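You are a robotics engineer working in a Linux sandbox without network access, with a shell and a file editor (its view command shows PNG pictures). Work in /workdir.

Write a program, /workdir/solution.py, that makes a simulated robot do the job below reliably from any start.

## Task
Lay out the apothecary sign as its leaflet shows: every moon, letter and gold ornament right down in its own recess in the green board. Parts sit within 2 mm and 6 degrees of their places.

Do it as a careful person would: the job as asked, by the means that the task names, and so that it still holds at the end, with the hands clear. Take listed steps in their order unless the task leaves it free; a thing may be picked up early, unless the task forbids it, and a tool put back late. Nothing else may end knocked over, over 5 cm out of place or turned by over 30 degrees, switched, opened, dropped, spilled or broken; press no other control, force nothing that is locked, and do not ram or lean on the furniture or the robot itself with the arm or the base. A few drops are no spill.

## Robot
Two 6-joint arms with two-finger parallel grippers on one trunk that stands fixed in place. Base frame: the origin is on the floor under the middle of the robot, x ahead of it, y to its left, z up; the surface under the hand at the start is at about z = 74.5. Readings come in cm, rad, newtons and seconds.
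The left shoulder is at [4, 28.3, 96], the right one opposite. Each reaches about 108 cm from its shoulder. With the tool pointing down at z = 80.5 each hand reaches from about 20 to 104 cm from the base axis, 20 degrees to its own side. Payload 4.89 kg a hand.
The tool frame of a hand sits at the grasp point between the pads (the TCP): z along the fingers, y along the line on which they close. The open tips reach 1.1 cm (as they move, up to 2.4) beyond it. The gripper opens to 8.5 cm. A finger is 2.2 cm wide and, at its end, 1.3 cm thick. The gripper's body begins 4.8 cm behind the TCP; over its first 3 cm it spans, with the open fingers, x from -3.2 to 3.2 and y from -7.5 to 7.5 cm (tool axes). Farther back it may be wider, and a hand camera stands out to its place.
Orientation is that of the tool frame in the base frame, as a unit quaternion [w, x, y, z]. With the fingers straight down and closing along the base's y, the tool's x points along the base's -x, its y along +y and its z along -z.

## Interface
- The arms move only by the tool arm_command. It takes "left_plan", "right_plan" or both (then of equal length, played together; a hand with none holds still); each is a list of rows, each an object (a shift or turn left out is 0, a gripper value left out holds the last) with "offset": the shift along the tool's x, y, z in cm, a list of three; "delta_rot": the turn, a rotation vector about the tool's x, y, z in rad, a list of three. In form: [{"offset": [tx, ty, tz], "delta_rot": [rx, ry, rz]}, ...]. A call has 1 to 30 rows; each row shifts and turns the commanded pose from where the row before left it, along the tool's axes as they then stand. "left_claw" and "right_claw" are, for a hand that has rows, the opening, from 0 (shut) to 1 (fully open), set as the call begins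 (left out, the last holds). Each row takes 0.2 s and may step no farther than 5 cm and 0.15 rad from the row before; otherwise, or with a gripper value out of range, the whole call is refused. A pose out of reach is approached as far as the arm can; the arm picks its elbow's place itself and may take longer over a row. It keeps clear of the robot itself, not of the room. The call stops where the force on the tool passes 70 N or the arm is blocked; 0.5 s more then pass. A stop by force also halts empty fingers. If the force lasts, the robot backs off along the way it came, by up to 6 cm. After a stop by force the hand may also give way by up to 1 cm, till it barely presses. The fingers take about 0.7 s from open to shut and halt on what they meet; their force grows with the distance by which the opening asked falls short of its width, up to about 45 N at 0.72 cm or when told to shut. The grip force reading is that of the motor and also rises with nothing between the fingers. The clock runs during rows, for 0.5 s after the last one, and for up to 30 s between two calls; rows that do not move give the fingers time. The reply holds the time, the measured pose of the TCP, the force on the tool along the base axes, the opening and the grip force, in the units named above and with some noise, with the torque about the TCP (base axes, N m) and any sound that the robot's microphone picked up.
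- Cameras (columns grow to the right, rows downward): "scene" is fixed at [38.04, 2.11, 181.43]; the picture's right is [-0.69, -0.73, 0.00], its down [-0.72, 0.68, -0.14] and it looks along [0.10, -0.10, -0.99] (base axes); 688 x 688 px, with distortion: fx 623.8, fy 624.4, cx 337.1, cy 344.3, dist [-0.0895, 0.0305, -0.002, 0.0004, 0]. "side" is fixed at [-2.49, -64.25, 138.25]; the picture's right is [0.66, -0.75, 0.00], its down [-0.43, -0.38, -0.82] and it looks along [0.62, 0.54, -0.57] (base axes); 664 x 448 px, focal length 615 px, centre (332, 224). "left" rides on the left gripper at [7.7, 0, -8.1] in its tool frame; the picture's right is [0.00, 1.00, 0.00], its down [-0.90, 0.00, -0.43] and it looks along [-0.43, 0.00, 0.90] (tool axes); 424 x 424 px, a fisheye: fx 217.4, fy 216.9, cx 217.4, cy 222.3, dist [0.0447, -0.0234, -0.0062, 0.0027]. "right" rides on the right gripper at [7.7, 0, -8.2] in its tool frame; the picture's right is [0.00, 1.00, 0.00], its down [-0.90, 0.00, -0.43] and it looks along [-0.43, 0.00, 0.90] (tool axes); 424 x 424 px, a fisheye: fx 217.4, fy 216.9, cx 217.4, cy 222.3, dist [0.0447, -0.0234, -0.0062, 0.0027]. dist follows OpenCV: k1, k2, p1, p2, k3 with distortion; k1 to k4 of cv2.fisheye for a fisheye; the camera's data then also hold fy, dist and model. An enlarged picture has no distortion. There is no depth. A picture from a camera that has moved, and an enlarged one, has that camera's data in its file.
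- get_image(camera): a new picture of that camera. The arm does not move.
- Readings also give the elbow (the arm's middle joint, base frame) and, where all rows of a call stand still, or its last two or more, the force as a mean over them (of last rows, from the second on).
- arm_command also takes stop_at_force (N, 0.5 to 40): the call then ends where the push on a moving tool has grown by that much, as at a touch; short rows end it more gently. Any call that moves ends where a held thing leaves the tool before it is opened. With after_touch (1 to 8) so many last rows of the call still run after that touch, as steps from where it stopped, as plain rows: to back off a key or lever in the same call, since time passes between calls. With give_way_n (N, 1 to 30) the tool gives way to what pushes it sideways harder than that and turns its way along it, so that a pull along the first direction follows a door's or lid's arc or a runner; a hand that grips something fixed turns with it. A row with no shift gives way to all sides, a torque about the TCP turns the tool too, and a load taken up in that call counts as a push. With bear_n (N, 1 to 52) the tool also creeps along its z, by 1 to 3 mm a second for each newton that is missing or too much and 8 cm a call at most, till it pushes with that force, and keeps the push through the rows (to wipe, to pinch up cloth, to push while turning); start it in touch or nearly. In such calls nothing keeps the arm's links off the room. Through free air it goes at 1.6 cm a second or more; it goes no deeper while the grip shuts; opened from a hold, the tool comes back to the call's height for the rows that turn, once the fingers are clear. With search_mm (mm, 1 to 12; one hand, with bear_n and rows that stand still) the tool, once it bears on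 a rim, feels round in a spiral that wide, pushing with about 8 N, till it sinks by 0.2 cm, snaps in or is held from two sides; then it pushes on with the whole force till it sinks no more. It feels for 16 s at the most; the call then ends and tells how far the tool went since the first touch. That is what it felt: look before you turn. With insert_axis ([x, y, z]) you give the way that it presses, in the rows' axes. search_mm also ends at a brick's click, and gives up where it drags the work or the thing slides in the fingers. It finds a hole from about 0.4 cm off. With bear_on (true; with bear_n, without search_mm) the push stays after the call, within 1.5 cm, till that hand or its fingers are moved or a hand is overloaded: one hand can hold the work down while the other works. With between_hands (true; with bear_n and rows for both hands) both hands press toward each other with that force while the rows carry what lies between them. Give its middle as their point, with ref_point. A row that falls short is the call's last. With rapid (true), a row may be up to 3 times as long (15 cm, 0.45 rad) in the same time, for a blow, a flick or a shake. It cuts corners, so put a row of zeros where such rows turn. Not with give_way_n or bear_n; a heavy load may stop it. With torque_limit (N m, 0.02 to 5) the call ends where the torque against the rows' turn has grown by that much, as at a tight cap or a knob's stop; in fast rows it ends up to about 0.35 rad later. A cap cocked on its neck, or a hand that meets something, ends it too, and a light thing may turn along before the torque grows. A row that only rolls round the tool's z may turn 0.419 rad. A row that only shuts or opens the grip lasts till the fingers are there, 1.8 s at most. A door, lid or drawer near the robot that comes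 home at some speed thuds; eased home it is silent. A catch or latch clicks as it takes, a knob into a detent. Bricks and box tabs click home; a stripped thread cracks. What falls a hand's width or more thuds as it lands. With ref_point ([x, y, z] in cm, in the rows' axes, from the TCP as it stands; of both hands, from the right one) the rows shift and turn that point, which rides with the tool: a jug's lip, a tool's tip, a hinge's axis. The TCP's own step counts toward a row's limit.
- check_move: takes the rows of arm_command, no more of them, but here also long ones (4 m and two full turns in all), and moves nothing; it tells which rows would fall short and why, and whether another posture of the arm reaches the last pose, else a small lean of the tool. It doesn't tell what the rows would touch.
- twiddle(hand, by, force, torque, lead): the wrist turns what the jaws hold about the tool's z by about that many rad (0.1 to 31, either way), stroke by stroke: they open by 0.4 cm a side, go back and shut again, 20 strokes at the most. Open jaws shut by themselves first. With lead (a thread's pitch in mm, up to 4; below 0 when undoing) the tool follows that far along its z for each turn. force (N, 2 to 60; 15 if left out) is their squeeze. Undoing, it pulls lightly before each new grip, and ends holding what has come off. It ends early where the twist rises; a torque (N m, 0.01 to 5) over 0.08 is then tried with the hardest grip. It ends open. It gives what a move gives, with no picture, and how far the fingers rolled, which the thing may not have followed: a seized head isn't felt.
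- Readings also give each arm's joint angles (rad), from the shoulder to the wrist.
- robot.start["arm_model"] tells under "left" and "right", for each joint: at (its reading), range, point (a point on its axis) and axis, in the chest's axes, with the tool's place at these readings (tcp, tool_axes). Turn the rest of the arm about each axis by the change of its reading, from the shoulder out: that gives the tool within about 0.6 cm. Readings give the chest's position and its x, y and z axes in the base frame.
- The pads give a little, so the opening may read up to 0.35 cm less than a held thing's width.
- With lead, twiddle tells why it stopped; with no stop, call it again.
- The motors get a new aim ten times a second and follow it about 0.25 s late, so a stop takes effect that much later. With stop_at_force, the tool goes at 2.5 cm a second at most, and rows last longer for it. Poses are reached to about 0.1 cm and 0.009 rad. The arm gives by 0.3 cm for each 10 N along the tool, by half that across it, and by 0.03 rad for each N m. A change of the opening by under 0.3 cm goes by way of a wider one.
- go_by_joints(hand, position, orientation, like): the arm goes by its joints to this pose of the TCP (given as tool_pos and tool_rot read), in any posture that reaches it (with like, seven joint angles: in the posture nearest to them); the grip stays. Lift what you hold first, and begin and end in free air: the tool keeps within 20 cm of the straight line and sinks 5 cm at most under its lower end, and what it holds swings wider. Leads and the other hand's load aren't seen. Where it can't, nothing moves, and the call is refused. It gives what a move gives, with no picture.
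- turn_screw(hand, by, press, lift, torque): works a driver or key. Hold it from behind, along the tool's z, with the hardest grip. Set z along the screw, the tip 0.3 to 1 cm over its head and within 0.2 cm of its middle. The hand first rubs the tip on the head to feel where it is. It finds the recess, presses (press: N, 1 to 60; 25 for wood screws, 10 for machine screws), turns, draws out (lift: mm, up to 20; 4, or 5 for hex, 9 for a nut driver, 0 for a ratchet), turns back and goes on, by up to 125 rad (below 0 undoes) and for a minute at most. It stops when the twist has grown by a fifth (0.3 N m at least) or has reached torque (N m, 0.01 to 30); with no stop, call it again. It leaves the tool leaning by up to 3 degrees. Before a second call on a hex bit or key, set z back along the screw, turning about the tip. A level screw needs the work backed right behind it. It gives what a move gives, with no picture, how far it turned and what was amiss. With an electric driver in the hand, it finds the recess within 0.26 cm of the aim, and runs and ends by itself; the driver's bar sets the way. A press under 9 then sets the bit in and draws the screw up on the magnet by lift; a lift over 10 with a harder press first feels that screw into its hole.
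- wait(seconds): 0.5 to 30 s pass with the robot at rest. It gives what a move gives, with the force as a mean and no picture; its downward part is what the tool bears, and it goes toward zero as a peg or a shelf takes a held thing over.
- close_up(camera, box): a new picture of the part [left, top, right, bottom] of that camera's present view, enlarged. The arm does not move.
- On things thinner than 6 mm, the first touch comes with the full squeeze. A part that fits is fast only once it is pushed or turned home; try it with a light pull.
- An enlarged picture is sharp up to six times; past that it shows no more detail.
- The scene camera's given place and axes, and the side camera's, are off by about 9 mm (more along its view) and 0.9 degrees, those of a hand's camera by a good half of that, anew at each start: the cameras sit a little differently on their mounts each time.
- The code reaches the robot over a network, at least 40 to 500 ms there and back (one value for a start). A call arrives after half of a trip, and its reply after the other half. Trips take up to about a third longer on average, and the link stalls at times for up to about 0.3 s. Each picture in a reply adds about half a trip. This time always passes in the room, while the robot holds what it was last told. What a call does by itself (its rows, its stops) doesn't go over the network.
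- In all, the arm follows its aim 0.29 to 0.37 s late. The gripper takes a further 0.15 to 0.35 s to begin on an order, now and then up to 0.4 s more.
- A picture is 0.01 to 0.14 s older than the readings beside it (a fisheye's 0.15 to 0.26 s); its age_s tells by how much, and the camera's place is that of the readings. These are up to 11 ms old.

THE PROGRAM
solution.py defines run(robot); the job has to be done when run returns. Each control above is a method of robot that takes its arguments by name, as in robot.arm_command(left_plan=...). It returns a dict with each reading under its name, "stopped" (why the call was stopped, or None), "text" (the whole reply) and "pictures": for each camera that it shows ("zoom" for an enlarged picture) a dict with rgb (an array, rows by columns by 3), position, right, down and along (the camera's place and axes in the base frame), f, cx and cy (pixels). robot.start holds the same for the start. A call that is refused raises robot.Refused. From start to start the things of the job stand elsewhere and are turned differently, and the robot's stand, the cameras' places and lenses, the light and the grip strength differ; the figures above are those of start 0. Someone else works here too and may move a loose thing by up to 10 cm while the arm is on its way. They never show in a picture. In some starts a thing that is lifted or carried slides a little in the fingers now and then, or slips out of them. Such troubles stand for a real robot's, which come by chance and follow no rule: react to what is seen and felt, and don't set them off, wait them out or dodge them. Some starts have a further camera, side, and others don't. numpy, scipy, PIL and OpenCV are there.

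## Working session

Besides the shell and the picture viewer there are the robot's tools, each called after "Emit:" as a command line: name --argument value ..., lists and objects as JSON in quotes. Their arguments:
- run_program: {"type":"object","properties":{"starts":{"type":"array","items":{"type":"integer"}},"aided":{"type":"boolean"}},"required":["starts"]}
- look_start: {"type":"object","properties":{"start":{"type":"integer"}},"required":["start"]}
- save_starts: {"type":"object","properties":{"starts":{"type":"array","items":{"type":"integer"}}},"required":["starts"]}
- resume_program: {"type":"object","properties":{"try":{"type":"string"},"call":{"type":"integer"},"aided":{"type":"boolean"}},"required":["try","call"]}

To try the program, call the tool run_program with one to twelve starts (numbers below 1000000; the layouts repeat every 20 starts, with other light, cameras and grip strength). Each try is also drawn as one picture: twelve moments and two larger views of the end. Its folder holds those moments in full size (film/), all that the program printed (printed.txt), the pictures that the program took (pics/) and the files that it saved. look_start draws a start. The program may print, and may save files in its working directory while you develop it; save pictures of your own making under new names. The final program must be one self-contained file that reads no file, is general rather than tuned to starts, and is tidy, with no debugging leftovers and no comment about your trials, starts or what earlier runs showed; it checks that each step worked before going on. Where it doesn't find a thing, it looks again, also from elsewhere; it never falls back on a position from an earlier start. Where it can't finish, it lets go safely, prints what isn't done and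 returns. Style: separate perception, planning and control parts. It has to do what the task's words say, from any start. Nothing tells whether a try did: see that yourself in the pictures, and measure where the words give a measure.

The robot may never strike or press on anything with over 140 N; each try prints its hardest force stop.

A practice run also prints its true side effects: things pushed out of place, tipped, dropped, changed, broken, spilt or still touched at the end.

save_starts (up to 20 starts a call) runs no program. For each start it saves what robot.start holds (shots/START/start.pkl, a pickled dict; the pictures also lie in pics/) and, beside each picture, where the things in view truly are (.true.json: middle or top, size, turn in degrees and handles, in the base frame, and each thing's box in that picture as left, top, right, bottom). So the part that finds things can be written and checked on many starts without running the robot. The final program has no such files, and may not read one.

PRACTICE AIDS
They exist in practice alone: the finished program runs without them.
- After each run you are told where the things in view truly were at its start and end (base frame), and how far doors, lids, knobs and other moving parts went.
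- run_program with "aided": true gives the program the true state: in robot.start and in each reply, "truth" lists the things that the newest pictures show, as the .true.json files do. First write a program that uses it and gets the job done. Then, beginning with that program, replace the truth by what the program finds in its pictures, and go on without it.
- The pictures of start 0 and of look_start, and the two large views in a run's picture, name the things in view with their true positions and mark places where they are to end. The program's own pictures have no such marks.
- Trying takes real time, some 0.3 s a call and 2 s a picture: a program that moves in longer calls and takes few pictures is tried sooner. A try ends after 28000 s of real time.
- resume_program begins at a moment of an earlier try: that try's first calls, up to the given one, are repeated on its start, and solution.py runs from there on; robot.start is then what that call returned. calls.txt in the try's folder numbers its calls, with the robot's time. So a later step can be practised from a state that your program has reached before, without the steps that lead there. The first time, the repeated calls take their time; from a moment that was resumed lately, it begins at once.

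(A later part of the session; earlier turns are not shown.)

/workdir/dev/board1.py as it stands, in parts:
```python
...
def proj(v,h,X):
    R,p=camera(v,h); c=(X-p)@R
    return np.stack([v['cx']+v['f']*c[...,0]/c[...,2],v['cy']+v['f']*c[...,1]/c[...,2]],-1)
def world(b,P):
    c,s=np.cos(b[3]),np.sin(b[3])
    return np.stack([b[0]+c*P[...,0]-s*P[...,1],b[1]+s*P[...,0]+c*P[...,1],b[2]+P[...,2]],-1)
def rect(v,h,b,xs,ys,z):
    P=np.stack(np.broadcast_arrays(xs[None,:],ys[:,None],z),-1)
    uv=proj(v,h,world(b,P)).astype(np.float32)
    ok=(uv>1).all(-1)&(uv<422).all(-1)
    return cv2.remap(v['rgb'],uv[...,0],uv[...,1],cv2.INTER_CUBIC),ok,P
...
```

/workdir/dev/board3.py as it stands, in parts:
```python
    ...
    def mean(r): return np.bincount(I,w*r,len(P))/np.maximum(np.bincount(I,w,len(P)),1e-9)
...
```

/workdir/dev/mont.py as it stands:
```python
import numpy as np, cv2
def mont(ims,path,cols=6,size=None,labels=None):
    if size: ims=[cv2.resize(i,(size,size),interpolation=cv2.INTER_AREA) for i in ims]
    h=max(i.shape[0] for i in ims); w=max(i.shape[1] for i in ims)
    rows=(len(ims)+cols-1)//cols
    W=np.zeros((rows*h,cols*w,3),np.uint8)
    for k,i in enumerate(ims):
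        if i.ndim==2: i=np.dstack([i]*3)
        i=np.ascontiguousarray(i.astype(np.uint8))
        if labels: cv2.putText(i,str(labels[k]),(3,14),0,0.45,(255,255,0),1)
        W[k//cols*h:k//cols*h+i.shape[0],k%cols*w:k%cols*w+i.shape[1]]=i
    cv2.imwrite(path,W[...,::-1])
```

View /workdir/pics/m2.png

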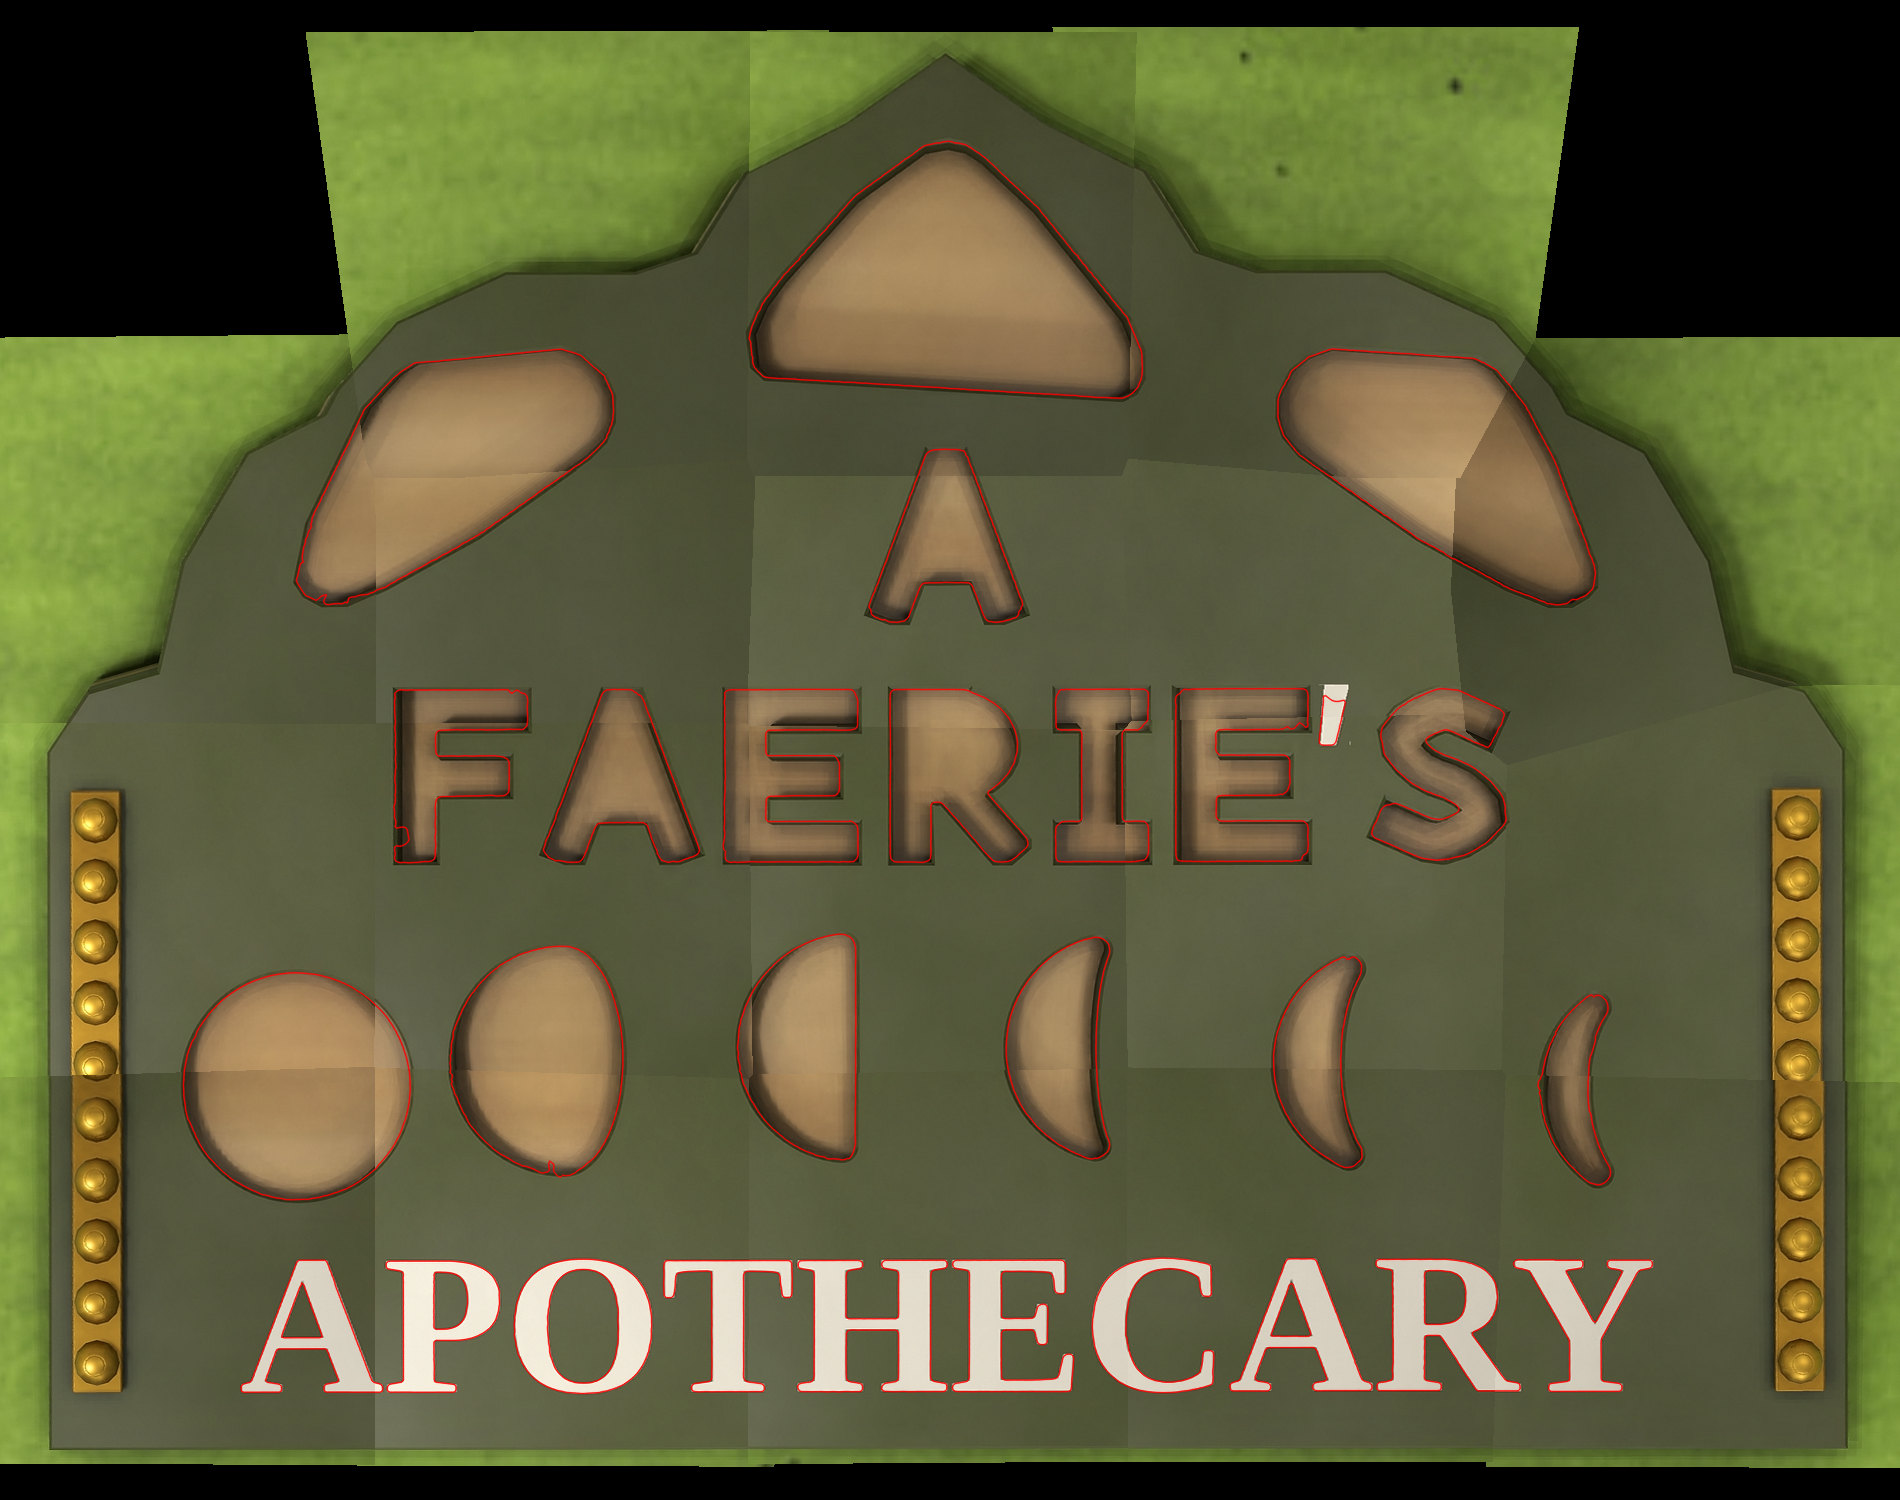

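```bash
cd /workdir; cat > dev/parts1.py <<'EOF'
from board1 import *
H,b,zr,zf,pc,curves,K=pickle.load(open('dev/cal1.pkl','rb'))
R=[c[0] for c,k in zip(curves,K) if k==0]
for i,p in enumerate(R): print(i,((p.min(0)+p.max(0))/2).round(3),(p.max(0)-p.min(0)).round(3))
Q=[v for v in V if isinstance(v['tag'],tuple) and v['tag'][3]=='top']
ims=[]
for v in Q:
    n,c,y,_=v['tag']; gold=n in('crest','scroll l','gold scroll'); half=4.5 if gold else 2.5
    xs=np.linspace(-half,half,450); 
    im,ok,P=rect(v,H[v['side']],[c[0],c[1],0,np.radians(y)],xs,xs[::-1],75.7 if gold else 75.76)
    im=im.copy()
    for t in np.arange(-4,4.1,1):
        k=int(round((t+half)/(2*half)*449))
        if 0<=k<450: im[k,::4]=(255,0,0); im[::4,k]=(255,0,0)
    ims.append(im)
mont(ims,'pics/m2.png',cols=5,size=400,labels=[v['tag'][0] for v in Q])
EOF
python3 dev/parts1.py
```

```text
0 [12.476 -6.79 ] [1.45  3.796]
1 [-13.072  -6.716] [4.537 4.539]
2 [ 7.347 -6.237] [1.77 4.21]
3 [-8.279 -6.222] [3.458 4.612]
4 [ 2.149 -5.952] [2.071 4.431]
5 [-3.076 -5.93 ] [2.367 4.512]
6 [-6.582 -0.508] [3.118 3.457]
7 [-9.792 -0.515] [2.676 3.464]
8 [ 3.031 -0.5  ] [1.865 3.457]
9 [ 0.172 -0.508] [2.759 3.46 ]
10 [-3.197 -0.507] [2.697 3.461]
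11 [ 9.77  -0.478] [2.68  3.429]
12 [ 5.828 -0.494] [2.656 3.461]
13 [-0.094  4.295] [3.068 3.464]
14 [9.723 5.471] [6.35  5.115]
15 [-9.908  5.47 ] [6.34  5.108]
16 [-0.096  9.614] [7.866 5.137]
```

View /workdir/pics/m2.png

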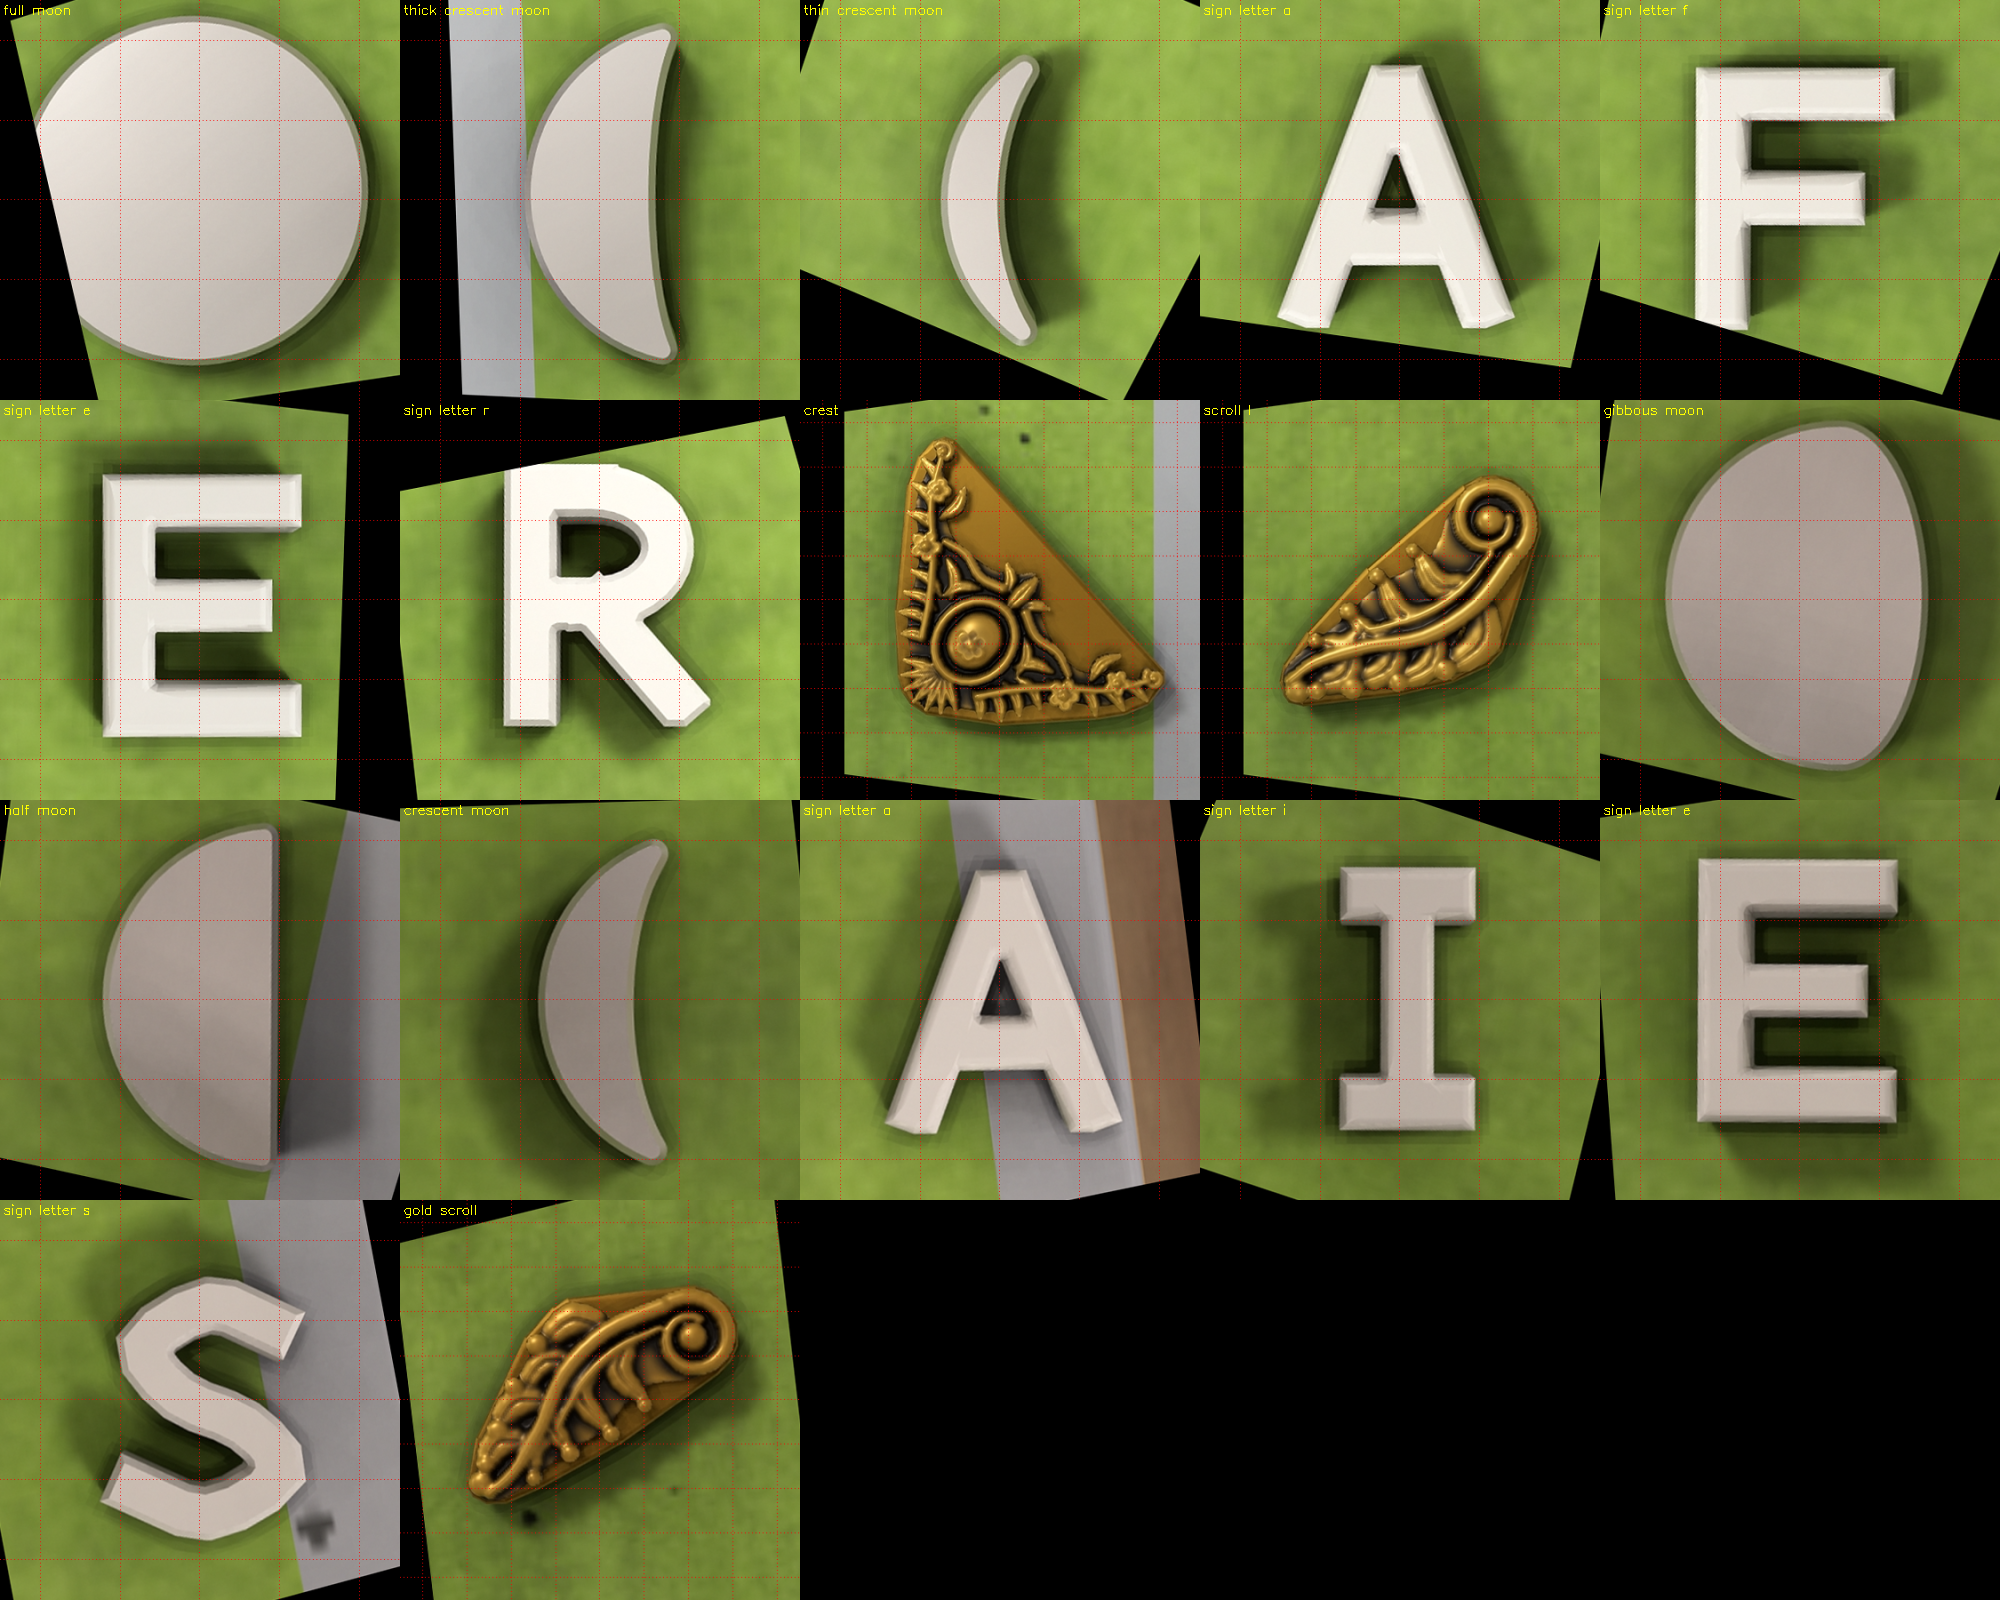

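```bash
cd /workdir; cat > dev/parts2.py <<'EOF'
from board1 import *
from scipy.optimize import least_squares
H,b,zr,zf,pc,curves,K=pickle.load(open('dev/cal1.pkl','rb'))
R=[c[0] for c,k in zip(curves,K) if k==0]; T=[c[0] for c,k in zip(curves,K) if k==1]
def sdist(poly,P):
    a=poly; d=np.roll(poly,-1,0)-a
    t=np.clip(((P[:,None]-a)*d).sum(-1)/((d*d).sum(-1)+1e-12),0,1); e=P[:,None]-a-t[...,None]*d
    D=np.linalg.norm(e,axis=-1).min(1)
    ins=np.array([cv2.pointPolygonTest(poly.astype(np.float32),(float(p[0]),float(p[1])),False) for p in P])
    return np.where(ins>0,-D,D)
def ccw(p): return p if cv2.contourArea(p.astype(np.float32),True)>0 else p[::-1]
def dense(p,step=0.02):
    c=np.r_[p,p[:1]]; s=np.r_[0,np.cumsum(np.linalg.norm(np.diff(c,axis=0),axis=1))]; t=np.arange(0,s[-1],step)
    return np.c_[np.interp(t,s,c[:,0]),np.interp(t,s,c[:,1])]
def simplify(c,tol):
    p=cv2.approxPolyDP((c*1000).astype(np.int32),tol*1000,True)[:,0]/1000.
    p0=p.copy()
    r=least_squares(lambda x:np.r_[sdist(x.reshape(-1,2),c),0.05*(x-p0.ravel())],p.ravel(),loss='soft_l1',f_scale=0.01,max_nfev=8,diff_step=None)
    return ccw(r.x.reshape(-1,2))
def rot(p,a): return p@np.array([[np.cos(a),np.sin(a)],[-np.sin(a),np.cos(a)]])
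# board frame: origin on the axis of symmetry
x0=-0.094
# moons: analytic
S=400
def moon(k,rho,Rr=2.2):
    a=np.linspace(-np.pi/2,np.pi/2,200); p=np.r_[np.c_[k*Rr*np.cos(a),Rr*np.sin(a)],np.c_[-Rr*np.cos(a),-Rr*np.sin(a)]]
    m=np.zeros((5*S,5*S),np.uint8); cv2.fillPoly(m,[((p+2.5)*S*16).astype(np.int32)],1,8,4)
    d=cv2.distanceTransform(m,cv2.DIST_L2,0); m2=(d<=rho*S).astype(np.uint8); d=cv2.distanceTransform(m2,cv2.DIST_L2,0)
    c=max(cv2.findContours((d<=rho*S).astype(np.uint8),cv2.RETR_EXTERNAL,cv2.CHAIN_APPROX_NONE)[0],key=len)[:,0]
    return c/S-2.5
out={}
for name,i,k in [('full moon',1,1),('gibbous moon',3,.5),('half moon',5,0),('thick crescent',4,-.27),('crescent',2,-.45),('thin crescent',0,-.65)]:
    best=None
    for rho in ([.2] if k==1 else [.14,.16,.18,.2,.22,.25]):
        x=np.array([R[i][:,0].min()+2.28,(R[i][:,1].min()+R[i][:,1].max())/2,k])
        f=lambda x:sdist(moon(x[2] if k<1 else 1,rho)[::12],R[i][::2]-x[:2])-0.075
        for it in range(3):
            r0=f(x); J=np.array([(f(x+e)-f(x-e))/0.02 for e in np.eye(3)*0.01]).T; w=1/(1+(r0/0.02)**2)
            x=x-np.linalg.lstsq(J*w[:,None],r0*w,rcond=None)[0]
        r0=f(x); c=np.minimum(r0**2,0.03**2).mean()
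        if best is None or c<best[0]: best=(c,rho,x,np.median(r0))
    c,rho,x,md=best; p=moon(x[2] if k<1 else 1,rho)
    print(name,np.sqrt(c).round(4),rho,(x-[x0,0,0]).round(3),md.round(3),np.ptp(p,axis=0))
Q={}
for v in V:
    if isinstance(v['tag'],tuple) and v['tag'][3]=='top': Q.setdefault(v['tag'][0],[]).append(v)
px=lambda L,ox,oy:np.array([[(x-ox-200)/80,-(y-oy-200)/80] for x,y in L])
LET={
'E':(px([(103,475),(301,475),(301,527),(156,527),(156,580),(272,580),(272,632),(156,632),(156,685),(301,685),(301,737),(103,737)],0,400),None,Q['sign letter e'][0],[10,12]),
'F':(px([(1696,68),(1895,68),(1895,120),(1749,120),(1749,172),(1865,172),(1865,225),(1748,225),(1748,330),(1696,330)],1600,0),None,Q['sign letter f'][0],[7]),
'I':(px([(1340,867),(1476,867),(1476,920),(1435,920),(1435,1076),(1476,1076),(1476,1130),(1340,1130),(1340,1076),(1381,1076),(1381,920),(1340,920)],1200,800),None,Q['sign letter i'][0],[8]),
'A':(px([(1371,65),(1421,65),(1514,316),(1487,328),(1464,328),(1440,265),(1352,265),(1328,328),(1305,328),(1278,316)],1200,0),px([(1396,152),(1418,211),(1373,211)],1200,0),Q['sign letter a'][0],[6,13]),
'R':(px([(504,464),(617,464),(644,473),(670,490),(687,514),(694,546),(687,578),(670,602),(642,620),(710,700),(709,706),(686,726),(665,726),(582,630),(557,630),(557,726),(504,726)],400,400),px([(557,516),(606,517),(633,528),(642,546),(633,565),(606,576),(557,577)],400,400),Q['sign letter r'][0],[9]),
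'S':(px([(204,1277),(243,1281),(305,1313),(283,1360),(215,1330),(197,1334),(175,1353),(193,1374),(268,1416),(301,1445),(306,1484),(276,1516),(236,1536),(208,1540),(182,1536),(100,1501),(122,1452),(194,1485),(218,1486),(238,1479),(252,1466),(241,1456),(160,1411),(123,1375),(116,1337),(146,1301)],0,1200),None,Q['sign letter s'][0],[11])}
def edgepts(v,pose,poly,z,rng=0.07):
    P=dense(ccw(poly),0.03); d=np.roll(P,-1,0)-np.roll(P,1,0); d/=np.linalg.norm(d,axis=1)[:,None]; N=np.c_[d[:,1],-d[:,0]]
    t=np.linspace(-rng,rng,29); Sx=P[:,None]+t[None,:,None]*N[:,None]
    uv=proj(v,H[v['side']],world(pose,np.concatenate([Sx,np.full(Sx.shape[:2]+(1,),z)],-1)))
    ok=((uv>1)&(uv<422)).all((1,2)); f=gaussian_filter(v['rgb'][...,2].astype(float),0.8)
    g=abs(np.gradient(map_coordinates(f,[uv[...,1],uv[...,0]],order=1),axis=1)); w=np.maximum(g-0.6*g.max(1,keepdims=True),0)
    return (P+((w*t).sum(1)/(w.sum(1)+1e-9))[:,None]*N)[ok&(g.max(1)>1.5)]
ims=[]
for n,(p,hole,v,rec) in LET.items():
    _,c,y,_=v['tag']; pose=[c[0],c[1],0,np.radians(y)]; p=ccw(p)
    for it in range(2):
        E=edgepts(v,pose,p,75.73); p0=p.copy()
        p=least_squares(lambda x:np.r_[sdist(x.reshape(-1,2),E),0.1*(x-p0.ravel())],p.ravel(),loss='soft_l1',f_scale=0.01,max_nfev=8).x.reshape(-1,2)
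    seats=[]
    for i in rec:
        r=least_squares(lambda x:sdist(rot(p,x[2])+x[:2],R[i])-x[3],[*R[i].mean(0)-dense(p).mean(0),0,0.08],loss='cauchy',f_scale=0.015)
        print(n,r.x.round(3),np.median(abs(r.fun)).round(4)); seats.append(r.x)
    a=np.mean([s[2] for s in seats]); q=rot(p,a); c0=(q.min(0)+q.max(0))/2
    out[n]=(q-c0,None if hole is None else rot(hole,a)-c0,[s[:2]+c0-[x0,0] for s in seats]); print(np.ptp(q,axis=0))
for n,i in [('crest',16),('left scroll',15),('right scroll',14)]:
    hull=ccw(cv2.convexHull(R[i].astype(np.float32))[:,0].astype(float)); P=dense(hull,0.03)
    d=np.roll(P,-2,0)-np.roll(P,2,0); d/=np.linalg.norm(d,axis=1)[:,None]; P=P-0.078*np.c_[d[:,1],-d[:,0]]
    q=simplify(P,0.025); c0=(q.min(0)+q.max(0))/2; out[n]=(q-c0,None,[c0-[x0,0]]); print(n,np.ptp(q,axis=0),len(q))
text=[cv2.approxPolyDP((t*1000).astype(np.int32),35,True)[:,0]/1000.-[x0,0] for t in T if t[:,1].max()<-5]
print([len(t) for t in text])
for n,(p,h,s) in out.items(): print(n,np.round(s,2).tolist(),' '.join(f'{x},{y}' for x,y in np.round(p*100).astype(int)),'|',None if h is None else ' '.join(f'{x},{y}' for x,y in np.round(h*100).astype(int)))
pickle.dump((out,text),open('dev/shapes.pkl','wb'))
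EOF
time python3 dev/parts2.py
```

```text
full moon 0.0097 0.2 [-12.978  -6.715   1.   ] -0.008 [4.4 4.4]
gibbous moon 0.0107 0.18 [-7.632 -6.189  0.499] -0.001 [3.2975 4.4   ]
half moon 0.0055 0.22 [-1.878e+00 -5.934e+00 -1.000e-03] -0.0 [2.2   4.375]
thick crescent 0.0051 0.2 [ 3.48  -5.952 -0.25 ] 0.0 [1.9225 4.285 ]
crescent 0.0062 0.2 [ 8.832 -6.223 -0.456] -0.0 [1.61  4.075]
thin crescent 0.0157 0.2 [14.168 -6.771 -0.64 ] 0.003 [1.195 3.595]
E [-3.213e+00 -4.350e-01  2.000e-03  7.500e-02] 0.0056
E [ 5.799e+00 -4.220e-01  2.000e-03  7.200e-02] 0.0053
[2.50235835 3.29767819]
F [-9.727e+00 -5.200e-01  4.000e-03  6.800e-02] 0.0082
[2.4953188 3.287715 ]
I [ 2.937 -0.517  0.004  0.071] 0.0045
[1.7049672  3.29983723]
A [-6.531e+00 -5.490e-01  3.000e-03  7.300e-02] 0.003
A [-0.036  4.258  0.005  0.078] 0.0043
[2.98664998 3.29576932]
R [ 0.08  -0.563  0.003  0.076] 0.0043
[2.59185364 3.29224795]
S [ 9.718 -0.379  0.013  0.067] 0.0067
[2.5858668  3.31912706]
crest [7.71504813 4.99831565] 17
left scroll [6.18920068 4.95982076] 19
right scroll [6.1965315  4.96880964] 20
[22, 34, 36, 24, 19, 8, 18, 3, 25, 10, 18, 5, 17, 15, 32]
E [[-3.09, -0.51], [5.92, -0.49]] -124,-165 125,-164 125,-98 -59,-92 -59,-33 88,-33 88,33 -59,33 -59,97 124,96 125,165 -125,165 | None
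F [[-9.7, -0.51]] -125,-164 -59,-164 -55,-33 88,-33 88,34 -58,36 -56,98 125,98 125,164 -125,164 | None
I [[3.13, -0.5]] -85,97 -34,90 -34,-97 -85,-98 -85,-165 85,-165 85,-98 33,-94 33,91 85,96 85,165 -85,165 | None
A [[-6.48, -0.51], [0.01, 4.3]] -149,-152 -114,-165 -84,-165 -55,-86 54,-86 83,-165 113,-165 149,-151 31,165 -32,165 | -1,56 27,-18 -29,-18
R [[0.26, -0.5]] -130,-165 -63,-164 -59,-44 -32,-46 72,-165 99,-164 130,-138 130,-130 44,-32 80,-6 102,24 110,60 102,98 79,129 49,149 8,165 -130,164 | -63,99 -2,98 32,84 43,62 32,38 -2,24 -63,23
S [[9.86, -0.49]] -77,130 -112,88 -102,40 -52,-13 29,-47 67,-73 54,-86 24,-102 -21,-92 -103,-57 -129,-118 -33,-160 9,-166 54,-152 95,-126 129,-89 122,-42 73,7 -13,43 -40,69 -15,86 9,94 99,62 125,121 41,162 -2,166 | None
crest [[-0.0, 9.61]] -386,-133 -377,-190 -359,-208 350,-250 368,-242 379,-228 386,-208 385,-166 355,-95 183,115 74,219 39,243 5,250 -40,241 -176,142 -334,-34 -369,-88 | None
left scroll [[-9.81, 5.47]] 293,197 247,237 212,248 -79,221 -116,195 -175,131 -276,-77 -293,-134 -309,-207 -294,-231 -254,-248 -219,-245 -138,-212 42,-111 259,42 293,76 306,105 309,129 307,163 | None
right scroll [[9.82, 5.47]] -284,207 -309,160 -310,119 -300,87 -273,53 -240,28 -25,-123 141,-213 224,-246 248,-248 283,-237 305,-222 310,-197 308,-176 231,25 171,139 116,207 75,230 -208,248 -252,233 | None
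real	2m55.991s
user	4m38.831s
sys	0m26.949s
```

```bash
cd /workdir; python3 - <<'EOF'
import pickle,numpy as np,textwrap,cv2
out,text=pickle.load(open('dev/shapes.pkl','rb'))
H,b,zr,zf,pc,curves,K=pickle.load(open('dev/cal1.pkl','rb'))
# straight stretches of the print, as segments with the white on their left
segs=[]
for c,k in zip(curves,K):
    t=c[0]
    if k!=1 or t[:,1].max()>-5: continue
    p=cv2.approxPolyDP((t*1000).astype(np.int32),20,True)[:,0]/1000.
    idx=[np.argmin(np.linalg.norm(t-q,axis=1)) for q in p]
    for i,j in zip(idx,np.roll(idx,-1)):
        s=t[np.arange(i,j+1 if j>i else j+1+len(t))%len(t)]
        if np.linalg.norm(s[0]-s[-1])<0.95: continue
        s=s[2:-2]; m=s.mean(0); d=np.linalg.svd(s-m)[2][0]
        a,e=m+d*((s[0]-m)@d),m+d*((s[-1]-m)@d)
        segs.append(np.round((np.r_[a,e]+[0.094,0,0.094,0])*100).astype(int))
segs.sort(key=lambda s:s[0]+s[2]); print(len(segs))
print(textwrap.fill(' '.join('%d,%d %d,%d'%tuple(s) for s in segs),92))
EOF
cat > dev/thin.py <<'EOF'
import re
src=open('dev/parts2.py').read()
exec(src[:src.index('out={}')])
for k in (-.6,-.61,-.62,-.63,-.64,-.65):
  for rho in (.18,.2):
    p=moon(k,rho)
    r=least_squares(lambda x:sdist(p[::12],R[0][::2]-x)-0.075,[14.07,-6.78],loss='cauchy',f_scale=0.02)
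    print(k,rho,(r.x-[x0,0]).round(3),np.median(abs(r.fun)).round(4),r.fun.std().round(4),np.ptp(p,axis=0))
EOF
python3 dev/thin.py
```

```text
41
-1301,-1031 -1385,-1251 -1326,-1164 -1292,-1074 -1328,-1197 -1248,-1197 -1279,-1083
-1250,-1163 -1152,-1251 -1235,-1031 -1232,-1283 -1137,-1283 -1085,-1059 -1085,-1250
-1005,-1021 -1105,-1021 -1106,-1283 -991,-1284 -1024,-1144 -1023,-1058 -468,-1053 -468,-1244
-496,-1282 -375,-1282 -320,-1020 -551,-1021 -404,-1244 -405,-1058 -263,-1053 -263,-1168
-188,-1020 -283,-1020 -274,-1283 -179,-1282 -116,-1282 -11,-1282 -17,-1020 -107,-1020
-30,-1245 -30,-1060 47,-1058 47,-1248 225,-1019 35,-1020 34,-1282 239,-1282 210,-1258
125,-1260 677,-1029 593,-1248 653,-1161 685,-1076 697,-1077 727,-1157 828,-1248 744,-1028
755,-1280 840,-1280 894,-1051 894,-1246 872,-1280 978,-1280 991,-1018 886,-1018 958,-1134
958,-1054 998,-1182 1055,-1270 1112,-1250 1059,-1177 1260,-1020 1150,-1018 1175,-1054
1242,-1171 1290,-1132 1246,-1054 1217,-1282 1332,-1282 1349,-1052 1304,-1136 1315,-1169
1377,-1055
-0.6 0.18 [14.162 -6.772] 0.034 0.038 [1.3475 3.83  ]
-0.6 0.2 [14.16  -6.771] 0.0302 0.0297 [1.3025 3.745 ]
-0.61 0.18 [14.154 -6.772] 0.0232 0.0267 [1.3225 3.805 ]
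-0.61 0.2 [14.146 -6.766] 0.0215 0.0167 [1.28  3.715]
-0.62 0.18 [14.146 -6.747] 0.0158 0.0253 [1.3   3.775]
-0.62 0.2 [14.159 -6.776] 0.0147 0.0162 [1.2525 3.675 ]
-0.63 0.18 [14.164 -6.764] 0.0088 0.0208 [1.2725 3.74  ]
-0.63 0.2 [14.166 -6.772] 0.0087 0.0177 [1.22  3.625]
-0.64 0.18 [14.174 -6.767] 0.0078 0.0191 [1.2475 3.705 ]
-0.64 0.2 [14.176 -6.768] 0.0098 0.0197 [1.195 3.595]
-0.65 0.18 [14.182 -6.775] 0.014 0.0168 [1.215 3.66 ]
-0.65 0.2 [14.186 -6.766] 0.0141 0.024 [1.165 3.55 ]
```

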